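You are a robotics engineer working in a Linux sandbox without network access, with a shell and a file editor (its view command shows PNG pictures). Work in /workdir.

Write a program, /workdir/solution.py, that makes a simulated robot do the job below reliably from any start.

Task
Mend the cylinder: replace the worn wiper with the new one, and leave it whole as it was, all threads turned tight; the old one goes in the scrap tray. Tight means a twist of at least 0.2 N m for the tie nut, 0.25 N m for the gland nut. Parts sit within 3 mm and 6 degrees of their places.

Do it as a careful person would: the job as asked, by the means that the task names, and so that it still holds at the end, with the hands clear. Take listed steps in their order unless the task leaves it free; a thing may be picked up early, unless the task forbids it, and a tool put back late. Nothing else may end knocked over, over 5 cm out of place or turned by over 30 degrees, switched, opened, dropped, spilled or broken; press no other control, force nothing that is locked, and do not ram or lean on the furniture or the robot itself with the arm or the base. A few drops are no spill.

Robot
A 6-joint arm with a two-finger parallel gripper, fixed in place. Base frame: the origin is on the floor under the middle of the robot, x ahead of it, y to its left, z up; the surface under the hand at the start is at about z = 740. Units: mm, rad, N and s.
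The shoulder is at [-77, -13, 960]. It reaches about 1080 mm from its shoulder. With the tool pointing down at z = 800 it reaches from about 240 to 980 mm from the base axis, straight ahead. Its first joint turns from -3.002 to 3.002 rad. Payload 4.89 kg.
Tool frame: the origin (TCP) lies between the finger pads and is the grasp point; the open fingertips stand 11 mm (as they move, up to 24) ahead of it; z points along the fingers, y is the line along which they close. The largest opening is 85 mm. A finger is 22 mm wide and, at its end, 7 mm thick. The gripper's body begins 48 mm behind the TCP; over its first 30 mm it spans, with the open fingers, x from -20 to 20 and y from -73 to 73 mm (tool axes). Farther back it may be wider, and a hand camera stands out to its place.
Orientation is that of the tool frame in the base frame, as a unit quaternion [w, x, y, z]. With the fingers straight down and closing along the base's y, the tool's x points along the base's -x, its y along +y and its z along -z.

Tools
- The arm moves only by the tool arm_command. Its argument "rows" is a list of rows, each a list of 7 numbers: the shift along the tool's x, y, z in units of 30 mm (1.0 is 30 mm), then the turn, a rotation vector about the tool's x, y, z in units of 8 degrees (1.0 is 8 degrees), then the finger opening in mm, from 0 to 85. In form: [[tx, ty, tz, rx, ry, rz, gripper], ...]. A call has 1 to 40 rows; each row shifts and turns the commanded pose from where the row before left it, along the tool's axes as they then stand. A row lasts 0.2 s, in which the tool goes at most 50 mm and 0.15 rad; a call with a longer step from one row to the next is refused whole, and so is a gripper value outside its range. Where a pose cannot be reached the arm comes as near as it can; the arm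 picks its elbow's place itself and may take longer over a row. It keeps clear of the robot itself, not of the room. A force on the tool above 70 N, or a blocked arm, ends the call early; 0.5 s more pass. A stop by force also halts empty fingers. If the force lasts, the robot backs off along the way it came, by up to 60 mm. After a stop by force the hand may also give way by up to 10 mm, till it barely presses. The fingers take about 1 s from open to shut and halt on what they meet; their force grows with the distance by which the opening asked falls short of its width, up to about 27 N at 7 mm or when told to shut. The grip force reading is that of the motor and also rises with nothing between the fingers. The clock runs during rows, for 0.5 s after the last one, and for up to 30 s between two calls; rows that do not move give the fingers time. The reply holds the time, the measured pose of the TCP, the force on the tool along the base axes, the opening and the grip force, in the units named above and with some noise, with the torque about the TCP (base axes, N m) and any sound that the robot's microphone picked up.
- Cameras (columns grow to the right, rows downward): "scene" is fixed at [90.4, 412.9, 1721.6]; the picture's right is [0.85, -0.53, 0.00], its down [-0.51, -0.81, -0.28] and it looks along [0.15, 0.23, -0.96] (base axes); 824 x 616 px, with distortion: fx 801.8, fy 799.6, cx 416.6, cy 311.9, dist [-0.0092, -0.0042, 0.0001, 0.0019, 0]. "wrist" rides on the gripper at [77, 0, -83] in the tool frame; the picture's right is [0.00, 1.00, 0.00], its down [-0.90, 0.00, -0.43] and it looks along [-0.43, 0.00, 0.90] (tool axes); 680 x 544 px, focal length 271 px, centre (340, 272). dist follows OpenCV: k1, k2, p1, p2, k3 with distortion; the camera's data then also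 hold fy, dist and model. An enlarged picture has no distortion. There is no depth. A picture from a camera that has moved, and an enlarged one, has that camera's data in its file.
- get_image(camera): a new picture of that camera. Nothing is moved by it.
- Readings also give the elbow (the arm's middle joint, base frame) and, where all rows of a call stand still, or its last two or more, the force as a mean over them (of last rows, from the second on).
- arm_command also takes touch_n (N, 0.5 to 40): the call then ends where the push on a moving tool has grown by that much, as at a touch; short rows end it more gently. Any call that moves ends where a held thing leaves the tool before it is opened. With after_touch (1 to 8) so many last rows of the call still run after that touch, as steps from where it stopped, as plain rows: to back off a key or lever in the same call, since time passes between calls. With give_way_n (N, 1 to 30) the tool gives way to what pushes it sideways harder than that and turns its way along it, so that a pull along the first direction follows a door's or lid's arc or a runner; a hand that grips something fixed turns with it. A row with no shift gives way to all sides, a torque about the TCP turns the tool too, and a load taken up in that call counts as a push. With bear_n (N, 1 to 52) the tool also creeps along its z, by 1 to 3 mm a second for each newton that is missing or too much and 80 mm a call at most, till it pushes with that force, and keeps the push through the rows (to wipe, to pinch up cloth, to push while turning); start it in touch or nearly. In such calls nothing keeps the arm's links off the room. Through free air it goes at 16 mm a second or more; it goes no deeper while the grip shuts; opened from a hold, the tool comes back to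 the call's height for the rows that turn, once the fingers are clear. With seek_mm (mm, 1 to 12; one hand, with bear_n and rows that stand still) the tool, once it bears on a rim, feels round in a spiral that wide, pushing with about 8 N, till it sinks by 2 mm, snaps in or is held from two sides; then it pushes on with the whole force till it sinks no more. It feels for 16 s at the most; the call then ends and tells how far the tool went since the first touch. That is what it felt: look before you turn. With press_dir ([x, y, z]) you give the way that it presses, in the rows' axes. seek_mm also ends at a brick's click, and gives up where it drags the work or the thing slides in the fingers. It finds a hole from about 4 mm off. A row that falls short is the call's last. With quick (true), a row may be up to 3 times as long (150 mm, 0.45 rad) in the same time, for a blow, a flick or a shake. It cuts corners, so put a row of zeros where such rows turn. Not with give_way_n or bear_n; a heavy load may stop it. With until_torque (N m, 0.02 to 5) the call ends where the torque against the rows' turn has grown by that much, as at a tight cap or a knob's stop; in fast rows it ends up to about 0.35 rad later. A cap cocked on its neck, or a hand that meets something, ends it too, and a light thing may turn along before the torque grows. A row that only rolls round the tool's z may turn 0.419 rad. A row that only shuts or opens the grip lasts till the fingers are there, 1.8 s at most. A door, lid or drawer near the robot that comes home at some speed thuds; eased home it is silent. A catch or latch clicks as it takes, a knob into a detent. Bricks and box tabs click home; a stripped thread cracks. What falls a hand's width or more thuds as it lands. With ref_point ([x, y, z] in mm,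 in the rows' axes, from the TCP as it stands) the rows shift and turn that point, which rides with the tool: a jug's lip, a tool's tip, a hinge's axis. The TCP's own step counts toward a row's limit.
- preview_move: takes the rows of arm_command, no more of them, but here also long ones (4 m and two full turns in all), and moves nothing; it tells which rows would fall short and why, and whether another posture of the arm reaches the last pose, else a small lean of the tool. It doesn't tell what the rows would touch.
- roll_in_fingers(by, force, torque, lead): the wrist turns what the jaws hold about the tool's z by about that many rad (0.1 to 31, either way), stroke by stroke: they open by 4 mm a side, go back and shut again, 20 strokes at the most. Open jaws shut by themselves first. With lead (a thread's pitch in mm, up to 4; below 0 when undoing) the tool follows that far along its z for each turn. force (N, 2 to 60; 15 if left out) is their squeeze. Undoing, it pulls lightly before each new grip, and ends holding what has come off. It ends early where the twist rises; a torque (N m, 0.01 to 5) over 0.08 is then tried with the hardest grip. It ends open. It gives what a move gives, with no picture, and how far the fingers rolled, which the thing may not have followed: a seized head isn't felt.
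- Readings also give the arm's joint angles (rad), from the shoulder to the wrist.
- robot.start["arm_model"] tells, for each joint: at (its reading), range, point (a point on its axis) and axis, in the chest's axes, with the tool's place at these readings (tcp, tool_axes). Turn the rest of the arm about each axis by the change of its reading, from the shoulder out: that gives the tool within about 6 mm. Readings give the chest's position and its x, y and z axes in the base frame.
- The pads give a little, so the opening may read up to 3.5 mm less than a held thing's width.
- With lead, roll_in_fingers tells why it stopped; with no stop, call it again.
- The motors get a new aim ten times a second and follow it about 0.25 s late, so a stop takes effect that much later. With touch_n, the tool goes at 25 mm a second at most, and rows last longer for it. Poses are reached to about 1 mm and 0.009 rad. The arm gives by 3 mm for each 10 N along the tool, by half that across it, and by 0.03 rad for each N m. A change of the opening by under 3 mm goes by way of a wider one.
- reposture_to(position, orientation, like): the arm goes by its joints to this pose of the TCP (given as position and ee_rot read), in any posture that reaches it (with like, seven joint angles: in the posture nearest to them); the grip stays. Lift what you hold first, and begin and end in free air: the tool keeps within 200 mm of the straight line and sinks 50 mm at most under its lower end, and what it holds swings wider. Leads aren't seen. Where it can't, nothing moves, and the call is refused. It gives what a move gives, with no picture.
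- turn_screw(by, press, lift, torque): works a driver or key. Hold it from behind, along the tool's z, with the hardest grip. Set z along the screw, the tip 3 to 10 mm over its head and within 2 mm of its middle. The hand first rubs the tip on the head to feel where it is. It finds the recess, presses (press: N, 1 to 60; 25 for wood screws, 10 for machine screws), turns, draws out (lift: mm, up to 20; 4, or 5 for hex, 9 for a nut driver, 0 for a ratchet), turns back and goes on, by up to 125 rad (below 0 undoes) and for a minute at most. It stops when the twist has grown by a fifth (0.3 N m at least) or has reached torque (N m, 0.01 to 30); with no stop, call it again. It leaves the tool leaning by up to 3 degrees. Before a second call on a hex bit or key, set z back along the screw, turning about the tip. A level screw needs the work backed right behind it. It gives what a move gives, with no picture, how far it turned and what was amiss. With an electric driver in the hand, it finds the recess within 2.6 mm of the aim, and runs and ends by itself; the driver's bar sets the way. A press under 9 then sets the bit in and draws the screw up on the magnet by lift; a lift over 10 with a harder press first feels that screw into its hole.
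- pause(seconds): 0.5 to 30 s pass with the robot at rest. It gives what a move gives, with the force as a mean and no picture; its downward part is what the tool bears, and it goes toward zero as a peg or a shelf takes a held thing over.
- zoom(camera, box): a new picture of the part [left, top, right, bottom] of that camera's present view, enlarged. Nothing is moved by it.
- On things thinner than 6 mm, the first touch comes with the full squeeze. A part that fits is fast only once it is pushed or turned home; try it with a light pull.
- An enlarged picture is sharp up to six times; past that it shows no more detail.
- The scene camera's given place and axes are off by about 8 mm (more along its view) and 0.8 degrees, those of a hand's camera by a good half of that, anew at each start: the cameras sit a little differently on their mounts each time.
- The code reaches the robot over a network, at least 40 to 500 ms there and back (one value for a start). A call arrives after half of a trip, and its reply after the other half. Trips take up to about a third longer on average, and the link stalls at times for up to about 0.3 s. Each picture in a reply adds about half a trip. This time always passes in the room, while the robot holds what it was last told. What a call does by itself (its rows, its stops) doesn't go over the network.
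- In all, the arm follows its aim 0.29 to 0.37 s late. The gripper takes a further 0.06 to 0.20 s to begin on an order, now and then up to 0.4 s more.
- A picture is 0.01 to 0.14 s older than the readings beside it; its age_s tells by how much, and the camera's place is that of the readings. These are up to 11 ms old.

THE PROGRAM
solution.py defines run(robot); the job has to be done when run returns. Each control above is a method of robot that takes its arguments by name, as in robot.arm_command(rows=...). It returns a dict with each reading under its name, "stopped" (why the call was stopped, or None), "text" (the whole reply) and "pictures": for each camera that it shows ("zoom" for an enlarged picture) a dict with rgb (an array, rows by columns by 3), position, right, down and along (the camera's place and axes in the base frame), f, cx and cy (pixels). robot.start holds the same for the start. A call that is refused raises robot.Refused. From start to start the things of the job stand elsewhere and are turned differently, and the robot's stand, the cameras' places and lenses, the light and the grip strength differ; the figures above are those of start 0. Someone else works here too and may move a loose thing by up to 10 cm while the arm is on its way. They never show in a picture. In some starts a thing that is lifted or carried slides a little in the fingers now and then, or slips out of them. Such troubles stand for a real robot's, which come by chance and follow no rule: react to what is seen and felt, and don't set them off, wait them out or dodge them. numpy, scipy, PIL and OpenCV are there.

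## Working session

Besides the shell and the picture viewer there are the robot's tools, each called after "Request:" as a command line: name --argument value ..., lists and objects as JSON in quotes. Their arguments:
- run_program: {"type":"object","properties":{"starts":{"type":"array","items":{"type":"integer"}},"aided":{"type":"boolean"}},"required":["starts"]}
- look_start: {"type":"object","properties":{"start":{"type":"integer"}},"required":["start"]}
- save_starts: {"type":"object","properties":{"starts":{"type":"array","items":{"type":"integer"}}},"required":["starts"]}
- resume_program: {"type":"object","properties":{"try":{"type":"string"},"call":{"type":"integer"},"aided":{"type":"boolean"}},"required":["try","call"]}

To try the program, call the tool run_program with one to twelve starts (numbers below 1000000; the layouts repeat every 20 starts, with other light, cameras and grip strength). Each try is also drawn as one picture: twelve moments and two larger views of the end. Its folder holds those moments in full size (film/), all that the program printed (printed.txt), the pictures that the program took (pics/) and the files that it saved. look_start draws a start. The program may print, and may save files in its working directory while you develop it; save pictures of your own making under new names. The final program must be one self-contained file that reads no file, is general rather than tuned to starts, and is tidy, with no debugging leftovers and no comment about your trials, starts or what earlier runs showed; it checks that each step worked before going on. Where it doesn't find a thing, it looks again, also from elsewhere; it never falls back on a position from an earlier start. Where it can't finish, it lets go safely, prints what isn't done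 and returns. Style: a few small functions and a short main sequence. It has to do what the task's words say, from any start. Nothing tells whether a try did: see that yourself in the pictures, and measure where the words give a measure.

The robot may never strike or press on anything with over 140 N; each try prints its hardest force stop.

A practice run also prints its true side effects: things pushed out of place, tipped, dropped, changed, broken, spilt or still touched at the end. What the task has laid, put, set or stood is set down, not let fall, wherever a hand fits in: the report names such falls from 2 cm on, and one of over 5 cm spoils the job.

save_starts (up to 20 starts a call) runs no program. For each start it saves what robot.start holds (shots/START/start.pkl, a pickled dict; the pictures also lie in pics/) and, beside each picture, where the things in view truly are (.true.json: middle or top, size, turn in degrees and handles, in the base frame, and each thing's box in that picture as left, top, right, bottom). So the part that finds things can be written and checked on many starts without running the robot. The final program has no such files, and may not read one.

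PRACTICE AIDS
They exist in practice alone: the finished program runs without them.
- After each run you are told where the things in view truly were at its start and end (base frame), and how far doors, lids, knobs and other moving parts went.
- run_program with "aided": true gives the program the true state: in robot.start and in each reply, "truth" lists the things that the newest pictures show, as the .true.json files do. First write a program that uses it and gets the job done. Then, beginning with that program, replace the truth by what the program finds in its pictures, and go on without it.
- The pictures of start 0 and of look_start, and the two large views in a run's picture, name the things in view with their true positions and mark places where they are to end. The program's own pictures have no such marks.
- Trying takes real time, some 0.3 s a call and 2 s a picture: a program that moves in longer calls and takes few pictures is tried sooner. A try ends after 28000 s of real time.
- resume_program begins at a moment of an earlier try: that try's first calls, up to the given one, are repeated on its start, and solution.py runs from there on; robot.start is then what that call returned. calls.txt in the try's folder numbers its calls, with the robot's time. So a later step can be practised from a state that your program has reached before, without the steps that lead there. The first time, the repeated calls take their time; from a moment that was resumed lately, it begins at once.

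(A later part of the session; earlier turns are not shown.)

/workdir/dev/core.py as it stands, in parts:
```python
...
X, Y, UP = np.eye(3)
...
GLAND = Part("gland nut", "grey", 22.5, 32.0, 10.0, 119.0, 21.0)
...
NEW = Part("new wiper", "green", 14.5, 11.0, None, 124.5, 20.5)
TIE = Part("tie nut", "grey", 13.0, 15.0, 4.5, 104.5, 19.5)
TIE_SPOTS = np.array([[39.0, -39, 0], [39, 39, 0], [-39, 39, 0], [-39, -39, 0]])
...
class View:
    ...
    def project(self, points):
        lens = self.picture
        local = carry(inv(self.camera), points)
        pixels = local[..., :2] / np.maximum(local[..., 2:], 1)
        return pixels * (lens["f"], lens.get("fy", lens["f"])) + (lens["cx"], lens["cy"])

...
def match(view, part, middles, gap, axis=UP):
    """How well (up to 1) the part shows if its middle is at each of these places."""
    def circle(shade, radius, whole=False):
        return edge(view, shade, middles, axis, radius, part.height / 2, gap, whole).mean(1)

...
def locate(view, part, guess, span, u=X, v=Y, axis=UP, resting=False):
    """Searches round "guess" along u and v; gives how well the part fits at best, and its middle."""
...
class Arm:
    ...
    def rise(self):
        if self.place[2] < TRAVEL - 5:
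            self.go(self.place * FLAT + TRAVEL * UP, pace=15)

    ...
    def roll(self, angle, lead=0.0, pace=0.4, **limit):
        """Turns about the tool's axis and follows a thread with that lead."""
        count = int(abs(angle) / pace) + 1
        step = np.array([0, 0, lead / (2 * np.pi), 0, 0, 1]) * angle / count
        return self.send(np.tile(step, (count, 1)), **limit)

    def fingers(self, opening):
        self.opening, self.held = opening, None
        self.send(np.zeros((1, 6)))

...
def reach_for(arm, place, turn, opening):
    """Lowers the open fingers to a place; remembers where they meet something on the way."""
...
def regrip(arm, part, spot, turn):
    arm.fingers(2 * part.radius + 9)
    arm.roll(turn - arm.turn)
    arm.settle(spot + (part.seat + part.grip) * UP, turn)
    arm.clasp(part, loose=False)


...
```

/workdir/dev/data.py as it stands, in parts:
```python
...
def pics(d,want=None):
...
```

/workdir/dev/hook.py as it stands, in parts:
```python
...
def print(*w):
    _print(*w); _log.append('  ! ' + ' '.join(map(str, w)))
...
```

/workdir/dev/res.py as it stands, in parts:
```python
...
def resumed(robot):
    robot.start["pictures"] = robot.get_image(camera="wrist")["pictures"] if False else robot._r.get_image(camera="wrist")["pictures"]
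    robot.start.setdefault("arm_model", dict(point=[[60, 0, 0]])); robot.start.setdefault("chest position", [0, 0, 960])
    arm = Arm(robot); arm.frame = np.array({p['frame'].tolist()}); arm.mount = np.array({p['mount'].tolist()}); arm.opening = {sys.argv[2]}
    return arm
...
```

```bash
cd /workdir; sed -n 1,380p dev/core.py
```

```text
"""Replaces the worn wiper of the clamp cylinder and leaves every thread tight.

Places are in mm, in the cylinder's frame once that is found: the origin is its foot on the table,
y points away from the robot and z up. A "turn" is the hand's roll, clockwise seen from above.
"""
from collections import namedtuple
from contextlib import suppress

import cv2
import numpy as np
from numpy.linalg import inv, norm
from scipy.optimize import least_squares
from scipy.spatial.transform import Rotation

X, Y, UP = np.eye(3)
FLAT = X + Y
TABLE = 740.0       # in the base frame
ROD_TOP = 157.0
TRAVEL = 215.0      # with the tool at this height, a held part clears the cylinder
PITCH = 1.5         # of the gland nut's thread
STROKE = 2.35       # the wrist turns this far to either side of its middle
TRIES = 6

# hole: radius of the small hole, if only one face has it; seat: height of the middle when fitted;
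# grip: height of the tool over the middle when holding it
Part = namedtuple("Part", "name shade radius height hole seat grip")
PAD = Part("clamp pad", "orange", 15.0, 15.2, 6.0, 155.6, 18.6)
GLAND = Part("gland nut", "grey", 22.5, 32.0, 10.0, 119.0, 21.0)
WORN = Part("worn wiper", "brown", 14.5, 11.0, None, 124.5, 20.5)
NEW = Part("new wiper", "green", 14.5, 11.0, None, 124.5, 20.5)
TIE = Part("tie nut", "grey", 13.0, 15.0, 4.5, 104.5, 19.5)
TIE_SPOTS = np.array([[39.0, -39, 0], [39, 39, 0], [-39, 39, 0], [-39, -39, 0]])

# The cylinder as blocks (x, y, half length, half width, added radius, height): plate, head, the rest.
CYLINDER = [(0, 0, 95, 58, 0, 10), (0, 0, 51, 51, 0, 97), (0, 0, 0, 0, 23, 165),
            (0, 0, 76, 0, 12, 44), (38, 0, 38, 0, 12, 115),
            *[(x, y, 0, 0, 13, 112) for x, y, _ in TIE_SPOTS],
            *[(x, y, 0, 0, 9, 18) for x in (-81, 81) for y in (-44, 44)]]

# How much a pixel looks like each material; a step of 1 is a clear edge.
SHADES = {
    "steel": lambda r, g, b: 4 * np.log(b),
    "light": lambda r, g, b: 6 * np.log(r + g + b),
    "grey": lambda r, g, b: 8 * np.log(b / r),
    "green": lambda r, g, b: np.clip(8 * (g - r) / (g + r), 0, 2),
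    "orange": lambda r, g, b: np.clip(np.minimum(8 * (r - g) / (r + g) - 1, 16 * (g - b) / r - 1), 0, 2),
    "red": lambda r, g, b: np.minimum(8 * (r - g) / (r + g) - 1, 3.8 - 16 * (g - b) / r),
    "brown": lambda r, g, b: np.clip(np.min([6 - 36 * abs((r - g) / (r + g) - 0.23), 20 * b / g - 8.5,
                                             6 * np.log(np.percentile(r, 90) / r) - 1], 0), 0, 3),
    "table": lambda r, g, b: np.log(np.dstack([r / g, b / g, g ** 0.25])),
}


class Trouble(Exception):
    """A step did not work."""


def unit(vectors):
    return vectors / (norm(vectors, axis=-1, keepdims=True) + 1e-9)


def pose(shift=(0, 0, 0), turn=(0, 0, 0)):
    matrix = np.eye(4)
    matrix[:3, :3], matrix[:3, 3] = Rotation.from_rotvec(turn).as_matrix(), shift
    return matrix


def hand_pose(place, turn, lean=0.0):
    """Fingers down; at turn 0 the camera is on the robot's side. Leaning lifts the camera."""
    return pose(place, (np.pi / 2 - turn) * UP) @ pose(turn=(np.pi + lean) * Y)


def carry(matrix, points):
    return points @ matrix[:3, :3].T + matrix[:3, 3]


def grid(middle, span, step, u=X, v=Y):
    ticks = np.arange(-span, span + step / 2, step)
    return middle + ticks[None, :, None] * u + ticks[:, None, None] * v


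def floor(places):
    """The height of the table, base plate or head under each place."""
    return np.max([top * (abs(places[..., :2]) < half).all(-1) for _, _, *half, _, top in CYLINDER[:2]], 0)


# Seeing

def camera_pose(picture):
    columns = [picture[key] for key in ("right", "down", "along", "position")]
    matrix = np.vstack([np.column_stack(columns), [0, 0, 0, 1]])
    return pose(matrix[:3, 3], Rotation.from_matrix(matrix[:3, :3]).as_rotvec())


class View:
    """A picture and the pose of its camera."""

    def __init__(self, picture, camera):
        self.picture, self.camera, self.shades = picture, camera, {}

    def project(self, points):
        lens = self.picture
        local = carry(inv(self.camera), points)
        pixels = local[..., :2] / np.maximum(local[..., 2:], 1)
        return pixels * (lens["f"], lens.get("fy", lens["f"])) + (lens["cx"], lens["cy"])

    def sample(self, shade, pixels):
        """The shade at a rows x columns x 2 array of pixels; NaN outside the picture."""
        if shade not in self.shades:
            rgb = cv2.GaussianBlur(self.picture["rgb"].astype(np.float32), (0, 0), 0.8) + 6
            self.shades[shade] = SHADES[shade](*cv2.split(rgb)).astype(np.float32)
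        pixels = (pixels - 0.5).astype(np.float32)
        return cv2.remap(self.shades[shade], pixels, None, cv2.INTER_LINEAR, borderValue=(np.nan,) * 4)


def edge(view, shade, middles, axis, radius, face, gap, whole=False):
    """How clearly (up to 1) the shade ends at points round a circle, "face" mm from each middle along the
    axis toward the camera; or, if "whole", round the outline of the cylinder that ends in this circle."""
    sight = view.camera[:3, 3] - middles.reshape(-1, 1, 3)
    axis = axis * np.copysign(1, sight @ axis)[..., None]
    side = unit(np.cross(axis, sight))
    angles = np.linspace(0, 2 * np.pi, 48, endpoint=False)[:, None]
    ends = -np.clip(5 * np.cos(angles), -1, 1) if whole else np.ones_like(angles)
    shape = np.hstack([radius * np.cos(angles), radius * np.sin(angles), face * ends])
    rim = view.project(middles.reshape(-1, 1, 3) + shape @ np.hstack([np.cross(side, axis), side, axis]))
    along = unit(np.roll(rim, -1, 1) - np.roll(rim, 1, 1))
    out = along[..., ::-1] * (-1, 1) * gap * view.picture["f"] / norm(sight, axis=-1, keepdims=True)
    return np.nan_to_num(np.tanh(view.sample(shade, rim - out) - view.sample(shade, rim + out)))


def match(view, part, middles, gap, axis=UP):
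    """How well (up to 1) the part shows if its middle is at each of these places."""
    def circle(shade, radius, whole=False):
        return edge(view, shade, middles, axis, radius, part.height / 2, gap, whole).mean(1)

    scores = circle(part.shade, part.radius, whole=True)
    if part.shade == "grey" and abs(axis[2]) > 0.5:     # steel: the bright face shows best
        return np.maximum(scores, (2 * circle("steel", part.radius) - circle("steel", part.hole)) / 3)
    return scores


def locate(view, part, guess, span, u=X, v=Y, axis=UP, resting=False):
    """Searches round "guess" along u and v; gives how well the part fits at best, and its middle."""
    score = 0
    for step in (3.0, 1.2, 0.45, 0.15) if span > 12 else (1.2, 0.45, 0.15):
        middles = grid(guess, span, step, u, v).reshape(-1, 3)
        if resting:
            middles[:, 2] = floor(middles) + (part.height / 2 if axis[2] else part.radius)
        scores = match(view, part, middles, max(step, 0.4), axis)
        guess, span = middles[scores.argmax()], 2 * step
        score = max(score, scores.max()) if step < 2 else 0
    return score, guess


def patches(view, shade, middle, span, least):
    """Corners of the rectangles round a shade's patches on the level plane through "middle"."""
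    def outlines(mask):
        return cv2.findContours(mask, cv2.RETR_EXTERNAL, cv2.CHAIN_APPROX_SIMPLE)[0]

    places = grid(middle, span, 2.0)
    mask = (view.sample(shade, view.project(places)) > 1).astype(np.uint8)
    mask = cv2.drawContours(mask, outlines(mask), -1, 1, cv2.FILLED)
    disc = cv2.getStructuringElement(cv2.MORPH_ELLIPSE, (least // 4 * 2 + 1,) * 2)
    found = sorted(outlines(cv2.morphologyEx(mask, cv2.MORPH_OPEN, disc)), key=cv2.contourArea)[::-1]
    return [places[0, 0] + cv2.boxPoints(cv2.minAreaRect(outline)) @ [2 * X, 2 * Y] for outline in found]


def spot_cylinder(view, span):
    """The foot and the turn (to a quarter) of an orange pad amid four nuts, or None."""
    best, found = 0.5, None
    for corners in patches(view, "orange", PAD.seat * UP, span, 14)[:12]:
        score, pad = locate(view, PAD, corners.mean(0), 15)
        feet = grid(pad * FLAT, 6, 1.5).reshape(-1, 3)
        for yaw in np.arange(-np.pi / 4, np.pi / 4, 0.04) if score > 0.4 else ():
            nuts = carry(pose(TIE.seat * UP, yaw * UP), TIE_SPOTS)
            scores = np.mean([match(view, TIE, feet + nut, 2.0) for nut in nuts], 0)
            if scores.max() > best:
                best, found = scores.max(), pose(feet[scores.argmax()], yaw * UP)
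    return found


def spot_tray(view):
    """The corners of the tray's rim, or None."""
    for corners in patches(view, "red", 28 * UP, 450, 34):
        if norm(np.sort(norm(np.diff(corners[:3], axis=0), axis=1)) - (85, 110)) < 18:
            return corners
    return None


def spot_part(view, part, guess, span, headings):
    """Score, middle and axis of a loose part that stands, or lies with one of so many headings."""
    angles = np.linspace(0, np.pi, headings, endpoint=False)
    axes = [UP, *(np.cos(angle) * X + np.sin(angle) * Y for angle in angles)]
    return max(((*locate(view, part, guess, span, axis=axis, resting=True), axis) for axis in axes),
               key=lambda hit: hit[0])


def free_spot(view, wanted):
    """A place near the cylinder, on the robot's side, with bare table some "wanted" mm round it."""
    places = grid(-150 * Y, 300, 3.0)
    colours = view.sample("table", view.project(places))
    usual = np.nanmedian(colours[places[..., 1] < -70], 0)
    bare = (norm(colours - usual, axis=-1) < 0.2).astype(np.uint8)
    room = 3 * cv2.distanceTransform(cv2.medianBlur(bare, 3), cv2.DIST_L2, 5) * (places[..., 1] < -130)
    best = (np.minimum(room, wanted) - 0.05 * norm(places, axis=-1)).argmax()
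    note("free", places.reshape(-1, 3)[best], room.flat[best])
    if room.flat[best] < 35:
        raise Trouble("there is no free place on the table")
    return places.reshape(-1, 3)[best]


# Moving

class Arm:
    """The robot's arm, fingers and hand camera, in the frame that "frame" puts in the base frame."""

    def __init__(self, robot):
        self.robot, self.reply, self.frame = robot, robot.start, np.eye(4)
        self.shoulder = np.add(robot.start["chest position"], robot.start["arm_model"]["point"][0])
        self.lens = robot.start["pictures"]["wrist"]
        self.mount = inv(self.tool) @ camera_pose(self.lens)
        self.opening, self.held, self.bumps = 85.0, None, []

    @property
    def tool(self):
        turn = Rotation.from_quat(np.roll(self.reply["ee_rot"], -1)).as_rotvec()
        return inv(self.frame) @ pose(self.reply["position"], turn)

    @property
    def place(self):
        return self.tool[:3, 3]

    @property
    def force(self):
        return self.frame[:3, :3].T @ self.reply["force"]

    @property
    def turn(self):
        """Taken within half a round of where the wrist's joint puts it."""
        joint = self.reply["joint angles"][-1]
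        return joint + (np.arctan2(self.tool[1, 1], -self.tool[0, 1]) - joint + np.pi) % (2 * np.pi) - np.pi

    @property
    def middle(self):
        """The turn at which the wrist is in the middle of its range."""
        return self.turn - self.reply["joint angles"][-1]

    def reachable(self, place):
        """The place, drawn in as far as the stretched arm needs with the fingers down."""
        away = place - carry(inv(self.frame), self.shoulder)
        reach = np.hypot(np.sqrt(812 ** 2 - (away[2] + 242) ** 2) + 100, 133)
        return place - away * FLAT * max(0, 1 - reach / norm(away[:2]))

    def send(self, steps, **limit):
        """Makes the steps (shift and turn, in tool axes); tells whether the given limit ended them."""
        rows = np.column_stack([steps / np.repeat([30, np.radians(8)], 3), [self.opening] * len(steps)])
        for first in range(0, len(rows), 40):
            self.reply = self.robot.arm_command(rows=rows[first:first + 40].tolist(), **limit)
            if self.held and not self.holds(self.held):
                part, self.held = self.held, None
                raise Trouble(f"the {part.name} left the fingers")
            if self.reply["stopped"]:
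                if not limit:
                    raise Trouble(self.reply["stopped"])
                return True
        return False

    def go(self, place, turn=None, lean=0.0, pace=25.0, **limit):
        """A straight move of about "pace" mm a row; without a limit it starts and ends softly."""
        start = np.r_[self.place, self.turn, np.arcsin(self.tool[2, 0])]
        way = np.r_[self.reachable(place), start[3] if turn is None else turn, lean] - start
        shares = np.linspace(0, 1, int(max(norm(way[:3]) / pace, norm(way[3:]) / 0.09)) + 2)[1:]
        if not limit:
            shares = np.r_[np.sin(shares * np.pi / 2) ** 2, 1]
        poses = [self.tool] + [hand_pose(q[:3], *q[3:]) for q in start + shares[:, None] * way]
        steps = [inv(a) @ b for a, b in zip(poses, poses[1:])]
        return self.send(np.array([[*s[:3, 3], *Rotation.from_matrix(s[:3, :3]).as_rotvec()]
                                   for s in steps]), **limit)

    def settle(self, place, turn, lean=0.0):
        """Goes to a pose and nudges the tool until it is as near as the arm allows."""
        for tolerance in (0.4, 0.5, 0.6, 0.7, 0.8, 1.2):
            self.go(place, turn, lean)
            miss = self.place - place
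            if norm(miss[:2]) < tolerance and abs(miss[2]) < 2 * tolerance:
                return

    def rise(self):
        if self.place[2] < TRAVEL - 5:
            self.go(self.place * FLAT + TRAVEL * UP, pace=15)

    def hover(self, place, turn=0.0, height=TRAVEL):
        """Rises, then goes over a place."""
        self.rise()
        self.go(place * FLAT + height * UP, turn)

    def roll(self, angle, lead=0.0, pace=0.4, **limit):
        """Turns about the tool's axis and follows a thread with that lead."""
        count = int(abs(angle) / pace) + 1
        step = np.array([0, 0, lead / (2 * np.pi), 0, 0, 1]) * angle / count
        return self.send(np.tile(step, (count, 1)), **limit)

    def fingers(self, opening):
        self.opening, self.held = opening, None
        self.send(np.zeros((1, 6)))

    def holds(self, part):
        return abs(self.reply["grip_width"] - 2 * part.radius) < 4

    def clasp(self, part, loose=True):
        self.fingers(0)
        if not self.holds(part):
            raise Trouble(f"the fingers did not shut on the {part.name}")
        self.held = part if loose else None

    def look(self, at=None, half=50.0):
        """The hand camera's view, enlarged to "half" mm round a place if one is given."""
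        self.reply = self.robot.pause(seconds=0.5)
        view = View(self.lens, self.tool @ self.mount)
        if at is None:
            return View(self.robot.get_image(camera="wrist")["pictures"]["wrist"], view.camera)
        size = np.array(self.lens["rgb"].shape[1::-1])
        reach = size * min(0.5, self.lens["f"] * half / norm(at - view.camera[:3, 3]) / size[1])
        middle = np.clip(view.project(at), reach, size - reach)
        box = np.r_[middle - reach, middle + reach].round().astype(int).tolist()
        return View(self.robot.zoom(camera="wrist", box=box)["pictures"]["zoom"], view.camera)


# Finding things

def find_cylinder(arm):
    """Puts the arm's frame roughly at the cylinder: a hint from the scene camera, else a sweep."""
    picture = arm.robot.start["pictures"]["scene"]
    hint = spot_cylinder(View(picture, pose(-TABLE * UP) @ camera_pose(picture)), 1100)
    bearing = np.arctan2(*arm.robot.start["position"][1::-1])
    sweep = [pose(turn=(bearing + a) * UP) @ pose(720 * X) for a in (0, -0.4, -0.8, -1.2, 0.4, 0.8, 1.2)]
    for x, y in [spot[:2, 3] for spot in ([] if hint is None else [hint]) + sweep]:
        arm.frame = pose((x, y, TABLE), (np.arctan2(y, x) - np.pi / 2) * UP)
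        arm.go(arm.place * FLAT + max(arm.place[2], 330) * UP)
        arm.go(330 * UP, 0)
        found = spot_cylinder(arm.look(), 450)
        if found is not None:
            arm.frame = arm.frame @ found
            return
    raise Trouble("the cylinder is not to be seen")


def measure_cylinder(arm):
    """Fits the camera's mount and the cylinder's frame to views of the four tie nuts."""
    find_cylinder(arm)
    views, tools, nuts = [], [], TIE_SPOTS + TIE.seat * UP
    for place, turn, lean in (((0, 0, 260), -1.4, 0), ((0, 0, 200), -1.4, 0), ((-45, -30, 215), 0, -0.35),
                              ((45, 0, 215), 0, 0.3), ((0, 0, 200), 1.5, 0), ((0, 0, 260), 1.5, 0)):
        arm.go(place, turn, lean)
        views.append(arm.look(nuts.mean(0) + TIE.height / 2 * UP, 75))
        tools.append(arm.tool)

    def misfit(fix):
        for view, tool in zip(views, tools):
            view.camera = inv(pose(fix[:3], fix[3] * UP)) @ tool @ arm.mount @ pose(fix[4:7], fix[7:])
        misses = [(view.project(top) - pixel) * 200 / view.picture["f"] for view, top, pixel in seen]
        return np.r_[np.ravel(misses), fix * [0, 0, 0.3, 0, 0.01, 0.01, 0.01, 10, 10, 10]]

    fix, up = np.zeros(10), TIE.height / 2 * UP
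    for span in (21, 6, 2.4):
        hits = [(view, nut, *locate(view, TIE, nut, span)) for view in views for nut in nuts]
        seen = [(view, nut + up, view.project(at + up)) for view, nut, score, at in hits if score > 0.4]
        fix = least_squares(misfit, fix, loss="soft_l1", f_scale=0.3, x_scale="jac").x
        error = np.abs(misfit(fix)).mean()
    note("calibrate", len(seen), error, fix)
    if len(seen) < 16 or error > 0.6:
        raise Trouble("the tie nuts are not seen well enough to measure the cylinder")
    arm.frame, arm.mount = arm.frame @ pose(fix[:3], fix[3] * UP), arm.mount @ pose(fix[4:7], fix[7:])


def outlooks(arm):
    """Views of the table from several places in turn."""
    for x, y in ((0, -20), (-190, -20), (190, -20), (0, -180), (0, 100)):
        arm.hover(x * X + y * Y, height=325)
        yield arm.look()
```

```bash
cd /workdir; sed -n 380,760p dev/core.py
```

```text
        yield arm.look()


def find_tray(arm):
    """The corners of the tray's rim and the view from above that shows them."""
    for view in outlooks(arm):
        tray = spot_tray(view)
        if tray is not None:
            arm.hover(tray.mean(0))
            view = arm.look()
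            tray = spot_tray(view)
            if tray is not None:
                return tray, view
    raise Trouble("the scrap tray is not to be seen")


def find_part(arm, part):
    """The middle and the axis of a loose part, and the tray's corners if it is in sight."""
    for wide in outlooks(arm):
        x, y, _ = wide.camera[:3, 3]
        score, middle, axis = spot_part(wide, part, x * X + min(y, -97) * Y, 255, 4)
        note("spot", part.name, score, middle, axis)
        if score > 0.45:
            arm.hover(middle)
            score, middle, axis = spot_part(arm.look(middle, 60), part, middle, 30, 16)
            note("close", score, middle, axis)
            if score > 0.55:
                return middle, axis, spot_tray(wide)
    raise Trouble(f"the {part.name} is not to be seen")


def on_rod(arm, part):
    """How far over its seat the part is on the rod, or None."""
    arm.hover(0)
    score, middle = locate(arm.look(140 * UP, 45), part, (part.seat + 15) * UP, 21, 0 * Y, UP)
    note("on rod", part.name, score, middle[2] - part.seat)
    return middle[2] - part.seat if score > 0.5 else None


def in_hand(arm, part, standing=True):
    """The middle of the held part, and whether its face toward the camera is the top one."""
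    x, _, z = arm.tool[:3, :3].T
    guess, axis = arm.place + (part.grip if standing else 16) * z, z if standing else x
    view = arm.look(guess, part.radius + 17)
    score, middle = locate(view, part, guess, 12, x, z, axis)
    middle = middle + 2 * unit(view.camera[:3, 3] - middle)     # chamfers make it look that much farther
    note("in hand", part.name, carry(inv(arm.tool), middle), score)
    middle = middle if standing and score > 0.6 else guess
    if part.hole is None:
        return middle, True
    middles = grid(middle, 6, 0.6, x, z)
    rim, flat = (abs(edge(view, "light", middles, axis, radius, part.height / 2, 0.8)).mean(1)
                 for radius in (part.hole, part.hole + 4.5))
    note("hole", max(rim - flat))
    return middle, (max(rim - flat) > 0.52) == (part is GLAND)


def in_tray(arm):
    """Whether the worn wiper is seen inside the tray."""
    tray, view = find_tray(arm)
    score, middle, _ = spot_part(view, WORN, tray.mean(0), 60, 4)
    note("in tray", score, middle, tray.mean(0))
    return score > 0.5 and cv2.pointPolygonTest(np.float32(tray[:, :2]), tuple(middle[:2]), True) > 3


# Handling parts

def hand_balls(opening):
    """The hand as balls (x, y, z, radius) in tool axes."""
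    y = opening / 2
    finger = [(-7, y + 3.5, 19, 4), (0, y + 3.5, 19, 4), (7, y + 3.5, 19, 4), (8, y + 6, -20, 11),
              (6, y + 25, -28, 8), (6, y / 2 + 43, -50, 9), (6, 61, -73, 9)]
    return np.array([(a * x, b * y, z, r) for x, y, z, r in finger for a in (-1, 1) for b in (-1, 1)]
                    + [(0, 0, -100, 40), (83, 0, -97, 25)])


def roomy_turn(arm, place, opening, tray=None, axis=UP):
    """The turn, across the axis of a lying part, that keeps the hand clearest of the things round it."""
    rim = [] if tray is None else np.linspace(tray, np.roll(tray, 1, 0), 20).reshape(-1, 3)
    blocks = np.array([*CYLINDER, *arm.bumps, *[(x, y, 0, 0, 2, top) for x, y, top in rim]], float)
    hand, poster = hand_balls(opening), max(110, place[1] + 30)

    def room(turn):
        balls = carry(hand_pose(place, turn), hand[:, :3])
        aside = norm(np.maximum(abs(balls[:, None, :2] - blocks[:, :2]) - blocks[:, 2:4], 0), axis=-1)
        gaps = np.maximum(aside - blocks[:, 4], balls[:, 2:] - blocks[:, 5]).min(1)
        gaps = np.minimum(gaps, 0.9 * (poster + balls[:, 2] / 2 - balls[:, 1])) - hand[:, 3]
        return -np.exp(-gaps / 3).sum() - 0.01 * abs(turn)

    turns = np.arange(-80, 80) * 0.05 if axis[2] else np.arctan2(*axis[:2]) + np.pi * np.arange(-2, 3)
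    return max(turns[abs(turns - arm.middle) < 2.9], key=room)


def reach_for(arm, place, turn, opening):
    """Lowers the open fingers to a place; remembers where they meet something on the way."""
    arm.hover(place, turn)
    arm.fingers(opening)
    arm.settle(place + 40 * UP, turn)
    if arm.go(place, turn, pace=4, touch_n=5):
        if arm.place[2] > place[2] + 4.5:
            tips = carry(arm.tool, hand_balls(opening)[4:6, :3])
            arm.bumps += [(x, y, 0, 0, 5, z) for x, y, z in tips]
            raise Trouble("the fingers met something on their way down")
        place = place * FLAT + (arm.place[2] + 1) * UP
    arm.settle(place, turn)


def lower(arm, place, turn, lean=0.0):
    """Lowers the held part to about "place", until it touches, and lets go."""
    arm.go(place + 25 * UP, turn, lean)
    if not arm.go(place - 14 * UP, turn, lean, pace=2, touch_n=3) or arm.place[2] > place[2] + 14:
        raise Trouble(f"the {arm.held.name} does not come to rest where it should")
    arm.fingers(2 * arm.held.radius + 10)


def park(arm, wanted=60, turn=0.0, depth=None):
    """Sets the held part down on free table; "depth" is how far it hangs below the tool."""
    arm.hover(-90 * Y, height=TRAVEL + 15)
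    spot = free_spot(arm.look(), wanted)
    arm.hover(spot, turn)
    lower(arm, spot + (depth or arm.held.grip + arm.held.height / 2) * UP, turn)


def tip_over(arm, part, leans):
    """Grips the part under the hand at one lean and sets it down at the other."""
    foot, turn = arm.place * FLAT, arm.turn
    corner = hand_pose(0, turn, leans[0])[:3, :3] @ (-11 * np.sign(leans[0]), 0, 23)
    arm.go(foot + 60 * UP, turn)
    arm.settle(foot + 30 * UP - corner, turn, leans[0])
    arm.go(foot + 3 * UP - corner, turn, leans[0], pace=4, touch_n=4)
    arm.settle(foot + 1.5 * UP - corner, turn, leans[0])
    arm.clasp(part)
    arm.go(arm.place * FLAT + 70 * UP, turn, leans[0])
    lower(arm, foot + 30 * UP, turn, leans[1])


def pick_up(arm, part):
    """Lifts a loose part, after setting it upright if it is not."""
    for _ in range(4):
        middle, axis, tray = find_part(arm, part)
        standing, opening = axis[2] > 0, 2 * part.radius + 11
        place = middle + (part.grip if standing else 16) * UP
        reach_for(arm, place, roomy_turn(arm, place, opening, tray, axis), opening)
        arm.clasp(part)
        arm.rise()
        _, top = in_hand(arm, part, standing)
        if standing and top:
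            return
        park(arm, 130, np.pi / 2, place[2] - floor(place))
        tip_over(arm, part, (-0.61, 0.96) if top else (0.96, -0.61))
    raise Trouble(f"the {part.name} does not stand upright")


def take(arm, part):
    """Takes a part off the rod, or up from wherever it lies."""
    height = on_rod(arm, part)
    if height is None:
        return pick_up(arm, part)
    reach_for(arm, (part.seat + height + part.grip) * UP, 0, 2 * part.radius + 14)
    if part is GLAND:
        unscrew(arm)
    else:
        arm.clasp(part)
    arm.go((ROD_TOP + part.height / 2 + part.grip + 15) * UP, pace=4)


def put_on(arm, part, slack):
    """Lowers the held part over the rod until it is within "slack" of its seat."""
    arm.hover(0)
    middle, _ = in_hand(arm, part)
    goal = part.seat * UP + arm.place - middle
    arm.settle(goal + (ROD_TOP + part.height / 2 + 4 - part.seat) * UP, 0)
    for _ in range(5):
        arm.go(goal - 5 * UP, 0, pace=1.5, touch_n=10)
        note("put on", arm.place - goal, arm.force)
        if arm.place[2] < goal[2] + slack:
            return arm.fingers(2 * part.radius + 12)
        goal += 0.2 * arm.force * FLAT
    raise Trouble(f"the {part.name} does not go onto the rod")


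# Threads

def regrip(arm, part, spot, turn):
    arm.fingers(2 * part.radius + 9)
    arm.roll(turn - arm.turn)
    arm.settle(spot + (part.seat + part.grip) * UP, turn)
    arm.clasp(part, loose=False)


def unscrew(arm):
    """Turns the gland nut back, stroke by stroke, until it follows a light pull."""
    for _ in range(12):
        regrip(arm, GLAND, 0, arm.middle + STROKE)
        arm.roll(-2 * STROKE, PITCH)
        height = arm.place[2]
        arm.go(arm.place + 4 * UP)
        if arm.place[2] > height + 2.5:
            return arm.clasp(GLAND)
        arm.go(arm.place - 4 * UP)
    raise Trouble("the gland nut does not come off")


def tighten(arm, part, spot, turn, twist):
    """Turns in small steps until the nut bears well over "twist" N m; grips anew if the fingers slide."""
    for margin in (1.75, 1.75, 1.5, 1.35):
        regrip(arm, part, spot, turn)
        for _ in range(13):
            arm.roll(0.06)
            if arm.reply["moment"][2] > margin * twist:
                arm.fingers(2 * part.radius + 10)
                return True
    return False


def screw_on(arm):
    """Runs the gland nut down its thread and tightens it."""
    for _ in range(14):
        regrip(arm, GLAND, 0, arm.middle - STROKE)
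        arm.go(arm.place - UP)
        if arm.roll(2 * STROKE, PITCH, pace=0.2, until_torque=0.25) and tighten(arm, GLAND, 0, 0, 0.25):
            return
    raise Trouble("the gland nut does not get tight")


# The steps; each raises Trouble unless it has worked, and may then be begun again

def remove(arm, part):
    take(arm, part)
    park(arm)


def scrap(arm):
    if on_rod(arm, WORN) is None and in_tray(arm):
        return
    take(arm, WORN)
    tray, _ = find_tray(arm)
    place = tray.mean(0) * FLAT + (4 + WORN.height / 2 + WORN.grip) * UP
    turn = roomy_turn(arm, place, 2 * WORN.radius + 10, tray)
    arm.hover(place, turn)
    lower(arm, place, turn)
    if not in_tray(arm):
        raise Trouble("the worn wiper is not in the tray")


def tighten_tie_nut(arm, spot):
    turn = np.pi / 4 * np.sign(spot[0] * spot[1]) - 0.33
    reach_for(arm, spot + (TIE.seat + TIE.grip) * UP, turn, 2 * TIE.radius + 14)
    if not tighten(arm, TIE, spot, turn, 0.2):
        raise Trouble("the tie nut does not get tight")


def fit(arm, part):
    take(arm, part)
    put_on(arm, part, 8 if part is GLAND else 1.5)
    if part is GLAND:
        screw_on(arm)
    height = on_rod(arm, part)
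    if height is None or abs(height) > 2.5:
        raise Trouble(f"the {part.name} is not seated")


def let_go(arm):
    """Sets down what the hand carries, lets go of what is fixed, and rises."""
    if arm.held:
        park(arm)
    elif arm.opening == 0:
        arm.fingers(min(arm.reply["grip_width"] + 10, 85))
    arm.rise()


def persist(arm, step, *what):
    """Does a step, beginning again after a mishap; tells whether it got done."""
    for _ in range(TRIES):
        try:
            let_go(arm)
            step(arm, *what)
            return True
        except (Trouble, arm.robot.Refused) as trouble:
            print(f"Mishap: {trouble}.")
    return False


def run(robot):
    arm = Arm(robot)
    steps = [("find the cylinder", measure_cylinder),
             ("take off the clamp pad", remove, PAD),
             ("take off the gland nut", remove, GLAND),
             ("put the worn wiper in the scrap tray", scrap),
             *[(f"tighten tie nut {number}", tighten_tie_nut, spot) for number, spot in enumerate(TIE_SPOTS, 1)],
             ("fit the new wiper", fit, NEW),
             ("screw on the gland nut", fit, GLAND),
             ("fit the clamp pad", fit, PAD)]
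    while steps and persist(arm, *steps[0][1:]):
        steps.pop(0)
    with suppress(Trouble, robot.Refused):
        let_go(arm)
        arm.hover(-60 * Y, height=300)
    print("Not done: " + ", ".join(step[0] for step in steps) + "." if steps else "The cylinder is mended.")


def note(*words):
    pass
```

```bash
cd /workdir; cat dev/data.py dev/t8.py dev/res.py dev/x3.py dev/tl.sh dev/sheet.py; grep -h "on rod new" runs/020_start*/log.txt; ls runs/020_start9 runs/020_start9/film
```

```text
import pickle,glob,os,sys,numpy as np
from PIL import Image
sys.path.insert(0,'/workdir/dev')
from core import *
np.set_printoptions(precision=2,suppress=True,linewidth=200)
TN={'clamp pad':PAD,'gland nut':GLAND,'worn wiper':WORN,'wiper':NEW}
def pics(d,want=None):
    P=pickle.load(open(d+'/pics.pkl','rb')); F=sorted(f for f in glob.glob(d+'/pics/*.png') if not os.path.basename(f).startswith('000'))
    F=F[1:] if 'start1' in d and '019' in d else F
    for p,f in zip(P,F):
        if want and not want(p): continue
        p['file']=f; p['view']=View(dict(p['lens'],rgb=np.array(Image.open(f).convert('RGB'))),p['tool']@p['mount'])
        p['T']={t['name']:dict(t,c=carry(inv(p['frame']),np.array(t['centre'],float))) for t in p['truth'] or [] if 'centre' in t}
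        yield p
from data import *
import time,collections
D=collections.defaultdict(list)
for d in sorted(glob.glob('/workdir/runs/016_*')):
    k=0
    for p in pics(d,lambda p:'seated' in p['who']):
        for part in (PAD,GLAND,WORN,NEW):
            s,m=locate(p['view'],part,(part.seat+15)*UP,21,0*Y,UP); D[k,part.name].append((s,m[2]-part.seat))
        k+=1
    for p in pics(d,lambda p:'outlooks' in p['who'] and 'pick_up' in p['who']):
        if 'worn wiper' in p['T']:
            c=p['T']['worn wiper']['c']; s,m=locate(p['view'],WORN,c+(7,-5,0),30); D[9,'tray'].append((s,norm(m-c)))
for k,v in D.items():
    v=np.array(v); print(k,len(v),v[:,0].min().round(2),v[:,0].max().round(2),v[:,1].min().round(1),v[:,1].max().round(1))
t=time.time(); print(spot_part(p['view'],PAD,-97*Y,255,4),time.time()-t)
# res.py RUN OPENING BODY.py : solution.py for resuming, with the frame and mount of that run
import sys,pickle,numpy as np
p=pickle.load(open(f'/workdir/runs/{sys.argv[1]}/pics.pkl','rb'))[-1]
pre=f'''
def resumed(robot):
    robot.start["pictures"] = robot.get_image(camera="wrist")["pictures"] if False else robot._r.get_image(camera="wrist")["pictures"]
    robot.start.setdefault("arm_model", dict(point=[[60, 0, 0]])); robot.start.setdefault("chest position", [0, 0, 960])
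    arm = Arm(robot); arm.frame = np.array({p['frame'].tolist()}); arm.mount = np.array({p['mount'].tolist()}); arm.opening = {sys.argv[2]}
    return arm
'''
R=lambda f:open('/workdir/dev/'+f).read()
open('/workdir/solution.py','w').write(R('core.py')+pre+R(sys.argv[3])+R('hook.py'))
def run(robot):
    arm = resumed(robot); part = GLAND
    c, standing = np.array([-228, -131, 16.]), True
    for k in range(3):
        arm.hover(-20 * Y, height=325); arm.look()
        arm.hover(c); v = arm.look(c, 60)
        c = spot_part(v, part._replace(shade='grey'), c, 45, 4)[1]; print(c)
        place = c * FLAT + (part.height / 2 + part.grip if standing else part.radius + 16) * UP
        reach_for(arm, place, np.pi / 2 * (1 if standing else -1), 2 * part.radius + 14)
        arm.clasp(part); arm.rise(); in_hand(arm, part, standing)
        arm.hover(-100 * Y); in_hand(arm, part, standing)
        arm.hover(0 * Y, height=230); in_hand(arm, part, standing)
        if k == 2: break
        park(arm, 130, np.pi / 2, place[2])
        tip_over(arm, part, (-0.61, 0.96) if k else (0.96, -0.61))
        c, standing = arm.place.copy() * FLAT, not standing
        arm.rise()
    park(arm)
#!/bin/bash
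# tl.sh run n : tail of the log
grep -v "T tie" runs/$1/log.txt | tail -$2 | sed 's/_run_code>//; s/stopped in row/STOP/; s/the force on the tool changed.*/touch/' | cut -c1-170
import sys,glob
from PIL import Image,ImageDraw
out=sys.argv[1]; cols=int(sys.argv[2]); w=int(sys.argv[3]); f=sys.argv[4:]
h=int(w*.8)
W=Image.new('RGB',(cols*w,h*((len(f)+cols-1)//cols)))
for i,n in enumerate(f):
    im=Image.open(n).convert('RGB'); k=min(w/im.width,h/im.height); im=im.resize((int(im.width*k),int(im.height*k)),Image.LANCZOS)
    ImageDraw.Draw(im).text((3,3),n.split('/')[-1],fill=(255,255,0))
    W.paste(im,((i%cols)*w,(i//cols)*h))
W.save(out)
  # on rod new wiper 0.006189637 10.80
  # on rod new wiper 0.7424515 0.60
  # on rod new wiper 0.0001725017 4.65
  # on rod new wiper 0.76664305 0.00
  # on rod new wiper 0.0020501385 9.45
  # on rod new wiper 0.75887704 0.75
  # on rod new wiper 0.0036529612 9.60
  # on rod new wiper 0.7411931 0.60
  # on rod new wiper 0.0109506445 10.05
  # on rod new wiper 0.74804467 -0.60
  # on rod new wiper 0.00013032634 5.85
  # on rod new wiper 0.7622857 0.30
  # on rod new wiper 0.0004247825 7.05
  # on rod new wiper 0.7595379 0.45
  # on rod new wiper 0.0024307028 9.60
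  # on rod new wiper 0.7605197 2.55
  # on rod new wiper 0.7645738 1.80
  # on rod new wiper 0.76473445 2.70
  # on rod new wiper 0.76722366 2.85
  # on rod new wiper 0.7558139 0.60
runs/020_start9:
calls.txt
film
film.png
log.txt
pics
pics.pkl
printed.txt
solution.py

runs/020_start9/film:
00_0s.png
01_43s.png
02_65s.png
03_106s.png
04_151s.png
05_188s.png
06_263s.png
07_327s.png
08_451s.png
09_620s.png
10_687s.png
11_770s.png
```

```bash
cd /workdir/dev; cat > t13.py <<'E'
from data import *
ims=[]
for d in ['020_start9','020_start0','020_start5']:
    for p in pics('/workdir/runs/'+d,lambda p:'on_rod' in p['who']):
        v=p['view']; s,m=locate(v,NEW,(NEW.seat+15)*UP,21,0*Y,UP)
        if s<.5: continue
        hs=np.arange(-4,7,1.); 
        print(d,p['n'],round(m[2]-NEW.seat,2),p['T'].get('wiper',{}).get('c'), match(v,NEW,(NEW.seat+hs)[:,None]*UP,1.2), match(v,NEW,(NEW.seat+hs)[:,None]*UP,.45))
        im=v.picture['rgb'].copy()
        a=np.linspace(0,6.283,60)
        for z in (119,130):
            for q in v.project(np.c_[14.5*np.cos(a),14.5*np.sin(a),0*a+z]): cv2.circle(im,(int(q[0]),int(q[1])),1,(255,0,0),-1)
        f='/workdir/v/w%d.png'%len(ims); Image.fromarray(im).save(f); ims.append(f)
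os.system('python3 sheet.py /workdir/v/s.png 3 560 '+' '.join([ims[0],ims[5],ims[6]]))
E
python3 t13.py
```

```text
020_start9 286 2.55 [ -0.29   0.04 123.93] [0.23 0.3  0.41 0.58 0.71 0.75 0.76 0.76 0.76 0.69 0.61] [0.08 0.09 0.12 0.18 0.29 0.47 0.6  0.6  0.55 0.44 0.32]
020_start9 289 1.8 [ -0.29   0.04 123.93] [0.29 0.39 0.57 0.72 0.74 0.75 0.76 0.77 0.74 0.66 0.58] [0.09 0.09 0.13 0.22 0.47 0.67 0.73 0.62 0.5  0.37 0.31]
020_start9 314 2.7 [ -0.29   0.04 123.93] [0.22 0.28 0.39 0.52 0.7  0.74 0.75 0.76 0.77 0.73 0.64] [0.07 0.07 0.08 0.11 0.22 0.41 0.59 0.68 0.57 0.51 0.39]
020_start9 317 2.85 [ -0.29   0.04 123.93] [0.22 0.27 0.37 0.5  0.69 0.74 0.75 0.76 0.77 0.74 0.64] [0.08 0.07 0.08 0.1  0.2  0.4  0.58 0.69 0.58 0.52 0.4 ]
020_start9 343 0.6 [  0.71   0.04 123.93] [0.38 0.51 0.69 0.73 0.75 0.76 0.75 0.7  0.64 0.5  0.41] [0.15 0.2  0.29 0.37 0.51 0.53 0.44 0.33 0.26 0.2  0.19]
020_start9 346 1.35 [  0.71   0.04 123.93] [0.35 0.43 0.58 0.71 0.75 0.76 0.75 0.68 0.64 0.52 0.43] [0.15 0.21 0.28 0.33 0.38 0.37 0.36 0.28 0.23 0.19 0.16]
020_start0 293 0.6 [ -0.19   0.17 124.49] [0.33 0.49 0.69 0.74 0.74 0.74 0.74 0.71 0.65 0.51 0.4 ] [0.09 0.13 0.2  0.3  0.51 0.56 0.5  0.34 0.24 0.18 0.14]
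020_start0 296 1.65 [ -0.19   0.17 124.49] [0.27 0.35 0.52 0.69 0.74 0.75 0.74 0.68 0.65 0.56 0.42] [0.1  0.14 0.2  0.25 0.33 0.41 0.42 0.31 0.18 0.14 0.1 ]
020_start5 273 0.3 [  0.29   0.21 123.5 ] [0.45 0.68 0.74 0.74 0.74 0.75 0.75 0.72 0.63 0.49 0.38] [0.1  0.15 0.3  0.62 0.76 0.72 0.57 0.38 0.31 0.28 0.23]
020_start5 276 0.3 [  0.29   0.21 123.5 ] [0.45 0.68 0.74 0.74 0.74 0.75 0.76 0.72 0.63 0.49 0.38] [0.1  0.15 0.3  0.62 0.76 0.72 0.57 0.38 0.31 0.28 0.23]
```

View /workdir/v/s.png

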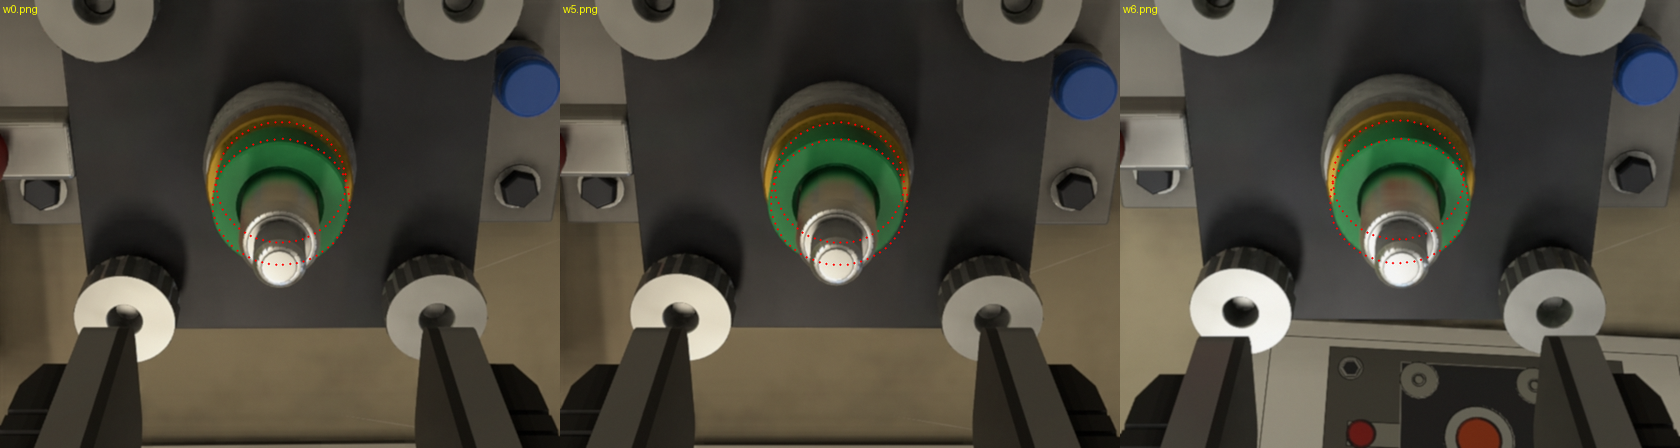

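```bash
cd /workdir; for p in "gland nut" "clamp pad" "worn wiper"; do echo $p; grep -h "on rod $p" runs/020_start*/log.txt | awk '$(NF-1)>0.4{printf "%.2f/%s ", $(NF-1), $NF}'; echo; done; tail -5 runs/020_start10/calls.txt; grep -n "tighten" runs/020_start10/log.txt | tail -22 | cut -c1-170
```

```text
gland nut
0.94/-0.45 0.94/0.00 0.94/0.30 0.92/-0.15 0.94/0.15 0.89/6.30 0.94/-0.75 0.93/0.00 0.93/0.45 0.93/0.45 0.93/-0.15 0.94/-0.30 0.94/-0.45 0.91/0.30 0.92/0.15 0.94/0.15 0.94/0.30 
clamp pad
0.95/-0.15 0.95/-0.00 0.96/-0.75 0.96/0.00 0.95/0.15 0.96/0.30 0.95/0.30 0.95/-0.15 0.94/-0.00 0.95/-0.15 0.96/-0.75 0.95/-0.15 0.95/-0.45 0.95/-0.60 0.95/0.30 0.94/-0.30 
worn wiper
0.72/0.30 0.71/0.15 0.77/0.30 0.76/0.60 0.75/0.90 0.75/1.05 0.76/1.35 0.76/0.45 0.69/-0.75 0.67/0.90 0.78/0.00 0.77/0.15 0.76/0.75 0.77/1.05 0.74/1.20 0.74/0.60 
357 596.6 s arm_command
358 597.7 s arm_command
359 598.8 s pause
360 598.8 s zoom
361 600.9 s arm_command
215:203 335 tighten_tie_nut>reach_for>settle p[-39.3 -38.8 163.8] t0.45 z[-1 -4] F[0.7 0.3 0.3] M[0.02, 0.01, 0.02] w40.5/0  
216:204 338 tighten_tie_nut>reach_for p[-39.2 -39.1 123.3] t0.46 z[2 6] F[ 0.3  0.  -0.7] M[0.02, 0.0, 0.0] w40.5/0  
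217:205 339 tighten_tie_nut>reach_for>settle p[-39.3 -38.6 124.4] t0.46 z[-6 -1] F[0.2 0.2 0.2] M[-0.02, 0.0, -0.01] w40.5/0  
218:206 340 tighten_tie_nut>reach_for>settle p[-39.4 -38.8 124.3] t0.45 z[1 4] F[ 0.1 -0.1  0.6] M[0.01, -0.01, 0.02] w40.5/0  
219:207 341 tighten>regrip>fingers p[-39.3 -38.7 124.4] t0.45 z[4 2] F[0.4 0.  0.4] M[0.0, -0.01, -0.01] w35.4/0  
220:208 342 tighten>regrip>roll p[-39.3 -39.  123.6] t0.46 z[ 4 -1] F[-0.3 -0.   0.2] M[-0.03, 0.01, 0.01] w35.4/0  
221:209 343 tighten>regrip>settle p[-39.  -38.8 124.5] t0.46 z[4 2] F[ 0.3 -0.3  0.3] M[-0.02, 0.0, 0.0] w35.4/0  
223:211 345 tighten_tie_nut>tighten>roll p[-38.7 -39.  124.5] t0.51 z[4 2] F[ 0.5 -1.2  0.3] M[0.09, -0.03, 0.21] w24.3/30  
224:212 346 tighten_tie_nut>tighten>roll p[-38.7 -39.  124.5] t0.56 z[4 2] F[ 0.4  0.8 -0.3] M[-0.16, 0.05, 0.19] w24.3/30  
225:213 347 tighten_tie_nut>tighten>roll p[-38.7 -39.  124.5] t0.63 z[4 2] F[-0.8 -0.4 -0.5] M[0.13, -0.04, 0.3] w24.3/29  
226:214 348 tighten_tie_nut>tighten>roll p[-38.7 -39.  124.5] t0.68 z[4 2] F[ 0.5 -1.1  0.5] M[-0.09, 0.05, 0.32] w24.3/29  
227:215 349 tighten_tie_nut>tighten>roll p[-38.7 -39.  124.5] t0.74 z[4 2] F[-0.9 -0.9  1.1] M[0.07, -0.03, 0.41] w24.3/29  
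228:216 351 tighten_tie_nut>tighten>fingers p[-38.7 -39.  124.4] t0.75 z[4 1] F[-0.4  0.1 -0.6] M[-0.01, -0.01, -0.02] w36.5/0  
339:314 536 tighten>regrip>fingers p[  0.1  -0.2 139.4] t0.19 z[7 1] F[-0.1 -0.  -0.3] M[0.01, 0.02, 0.0] w54.5/0  
340:315 537 tighten>regrip>roll p[  0.   -0.1 139.4] t-0.00 z[7 1] F[ 0.6 -0.3  0.2] M[0.0, 0.0, 0.02] w54.5/0  
341:316 538 tighten>regrip>settle p[  0.    0.2 140.7] t-0.00 z[ 0 -4] F[ 0.1  0.2 -0.5] M[-0.03, -0.01, -0.01] w54.5/0  
343:318 541 screw_on>tighten>roll p[  0.1   0.2 140.8] t0.05 z[ 0 -4] F[0.5 0.1 0.4] M[0.01, 0.01, 0.34] w45.9/29  
344:319 542 screw_on>tighten>roll p[  0.2   0.2 140.8] t0.11 z[ 0 -4] F[-0.1 -1.   0.3] M[-0.01, 0.0, 0.24] w45.4/30  
345:320 543 screw_on>tighten>roll p[  0.2   0.2 140.8] t0.18 z[ 0 -4] F[-0.3 -1.  -0.4] M[0.0, 0.01, 0.12] w45.4/28  
346:321 544 screw_on>tighten>roll p[  0.3   0.3 140.8] t0.23 z[ 0 -4] F[ 0.1 -0.6  0.7] M[0.01, 0.0, 0.42] w44.8/28  
347:322 545 screw_on>tighten>roll p[  0.3   0.5 140.7] t0.28 z[-2 -3] F[ 0.4 -0.8  2.5] M[0.04, 0.03, 0.46] w44.8/29  
348:323 546 screw_on>tighten>fingers p[  0.1   0.3 140.3] t0.30 z[-2 -3] F[1. 0. 0.] M[0.0, -0.01, 0.02] w55.7/0  
```

```bash
cd /workdir; cat > dev/x4.py <<'E'
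def run(robot):
    arm = resumed(robot)
    def truth():
        r = arm.robot.get_image(camera="wrist")
        return [(t['yaw'], t['centre'][2]) for t in r['truth'] if t['name'] == 'gland nut']
    print('gland', truth())
    regrip(arm, GLAND, 0, 0)
    print(truth())
    for k in range(22):
        arm.roll(-0.03)
        print('%.2f %.2f %.1f' % (arm.turn, arm.reply['moment'][2], arm.reply['grip_width']), truth())
    arm.fingers(60); arm.rise()
    spot = TIE_SPOTS[0]; turn = np.pi / 4 * np.sign(spot[0] * spot[1]) + 0.2
    reach_for(arm, spot + (TIE.seat + TIE.grip) * UP, turn, 2 * TIE.radius + 14)
    regrip(arm, TIE, spot, turn)
    m = []
    for k in range(22):
        arm.roll(-0.03); m.append(arm.reply['moment'][2])
    print(m)
    arm.fingers(40); arm.rise()
E
sed -n 320,326p runs/020_start10/calls.txt; python3 dev/res.py 020_start10 55 dev/x4.py
```

```text
320 543.1 s arm_command
321 544.1 s arm_command
322 545.0 s arm_command
323 546.4 s arm_command
324 548.3 s arm_command
325 550.1 s arm_command
326 551.1 s pauseTraceback (most recent call last):
  File "/workdir/dev/res.py", line 12, in <module>
    open('/workdir/solution.py','w').write(R('core.py')+pre+R(sys.argv[3])+R('hook.py'))
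                                                            ~^^^^^^^^^^^^^
  File "/workdir/dev/res.py", line 11, in <lambda>
    R=lambda f:open('/workdir/dev/'+f).read()
               ~~~~^^^^^^^^^^^^^^^^^^^
FileNotFoundError: [Errno 2] No such file or directory: '/workdir/dev/dev/x4.py'
```

Request:
resume_program --try "020_start10" --call 323 --aided true

```text
start 10: the program crashed; ended at 545 s after 0 calls; force stops 0; side effects: none; picture: runs/021_start10/film.png
truly, at the start (base frame, mm): cylinder barrel middle [707.0, 241.0, 793.0], turned -45.0 degrees; piston rod middle [707.0, 241.0, 835.0], turned -45.0 degrees; cylinder head middle [719.0, 229.0, 834.0], turned -45.0 degrees; wiper middle [829.0, 109.0, 745.0], turned 167.0 degrees; tie nut middle [652.0, 241.0, 844.0], turned -45.0 degrees; tie nut middle [707.0, 296.0, 844.0], turned -45.0 degrees; tie nut middle [707.0, 185.0, 844.0], turned -45.0 degrees; tie nut middle [762.0, 241.0, 844.0], turned -45.0 degrees; port cap middle [653.0, 294.0, 776.0], turned -45.0 degrees; port cap middle [761.0, 187.0, 847.0], turned -45.0 degrees; gland nut middle [707.0, 241.0, 859.0], turned -45.0 degrees; clamp pad middle [707.0, 241.0, 896.0], turned -45.0 degrees; scrap top [652.0, 118.0, 744.0], turned -77.0 degrees
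truly, at the end (base frame, mm): piston rod middle [707.0, 241.0, 835.0], turned -45.0 degrees; cylinder head middle [719.0, 229.0, 834.0], turned -45.0 degrees; wiper middle [707.0, 240.0, 864.0], turned 164.0 degrees; tie nut middle [652.0, 241.0, 844.0], turned -62.0 degrees; tie nut middle [707.0, 296.0, 844.0], turned -58.0 degrees; tie nut middle [707.0, 185.0, 844.0], turned -68.0 degrees; tie nut middle [762.0, 241.0, 844.0], turned -69.0 degrees; port cap middle [653.0, 294.0, 776.0], turned -45.0 degrees; port cap middle [761.0, 187.0, 847.0], turned -45.0 degrees; gland nut middle [707.0, 241.0, 859.0], turned 19.0 degrees; clamp pad middle [559.0, 202.0, 748.0], turned -39.0 degrees; worn wiper middle [653.0, 119.0, 749.0], turned -53.0 degrees; scrap top [652.0, 118.0, 744.0], turned -77.0 degrees; scrap tray middle [652.0, 118.0, 754.0], turned -77.0 degrees; leaflet middle [806.0, 448.0, 873.0], turned -34.0 degrees
Traceback (most recent call last):
KeyError: 'run'
```

```bash
cd /workdir; python3 dev/res.py 020_start10 55 x4.py; tail -3 solution.py
```

```text
    if not r and norm(self.place - place) > 4: note('miss', (self.place - place).round(1))
    return r
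Arm.go = _g
```

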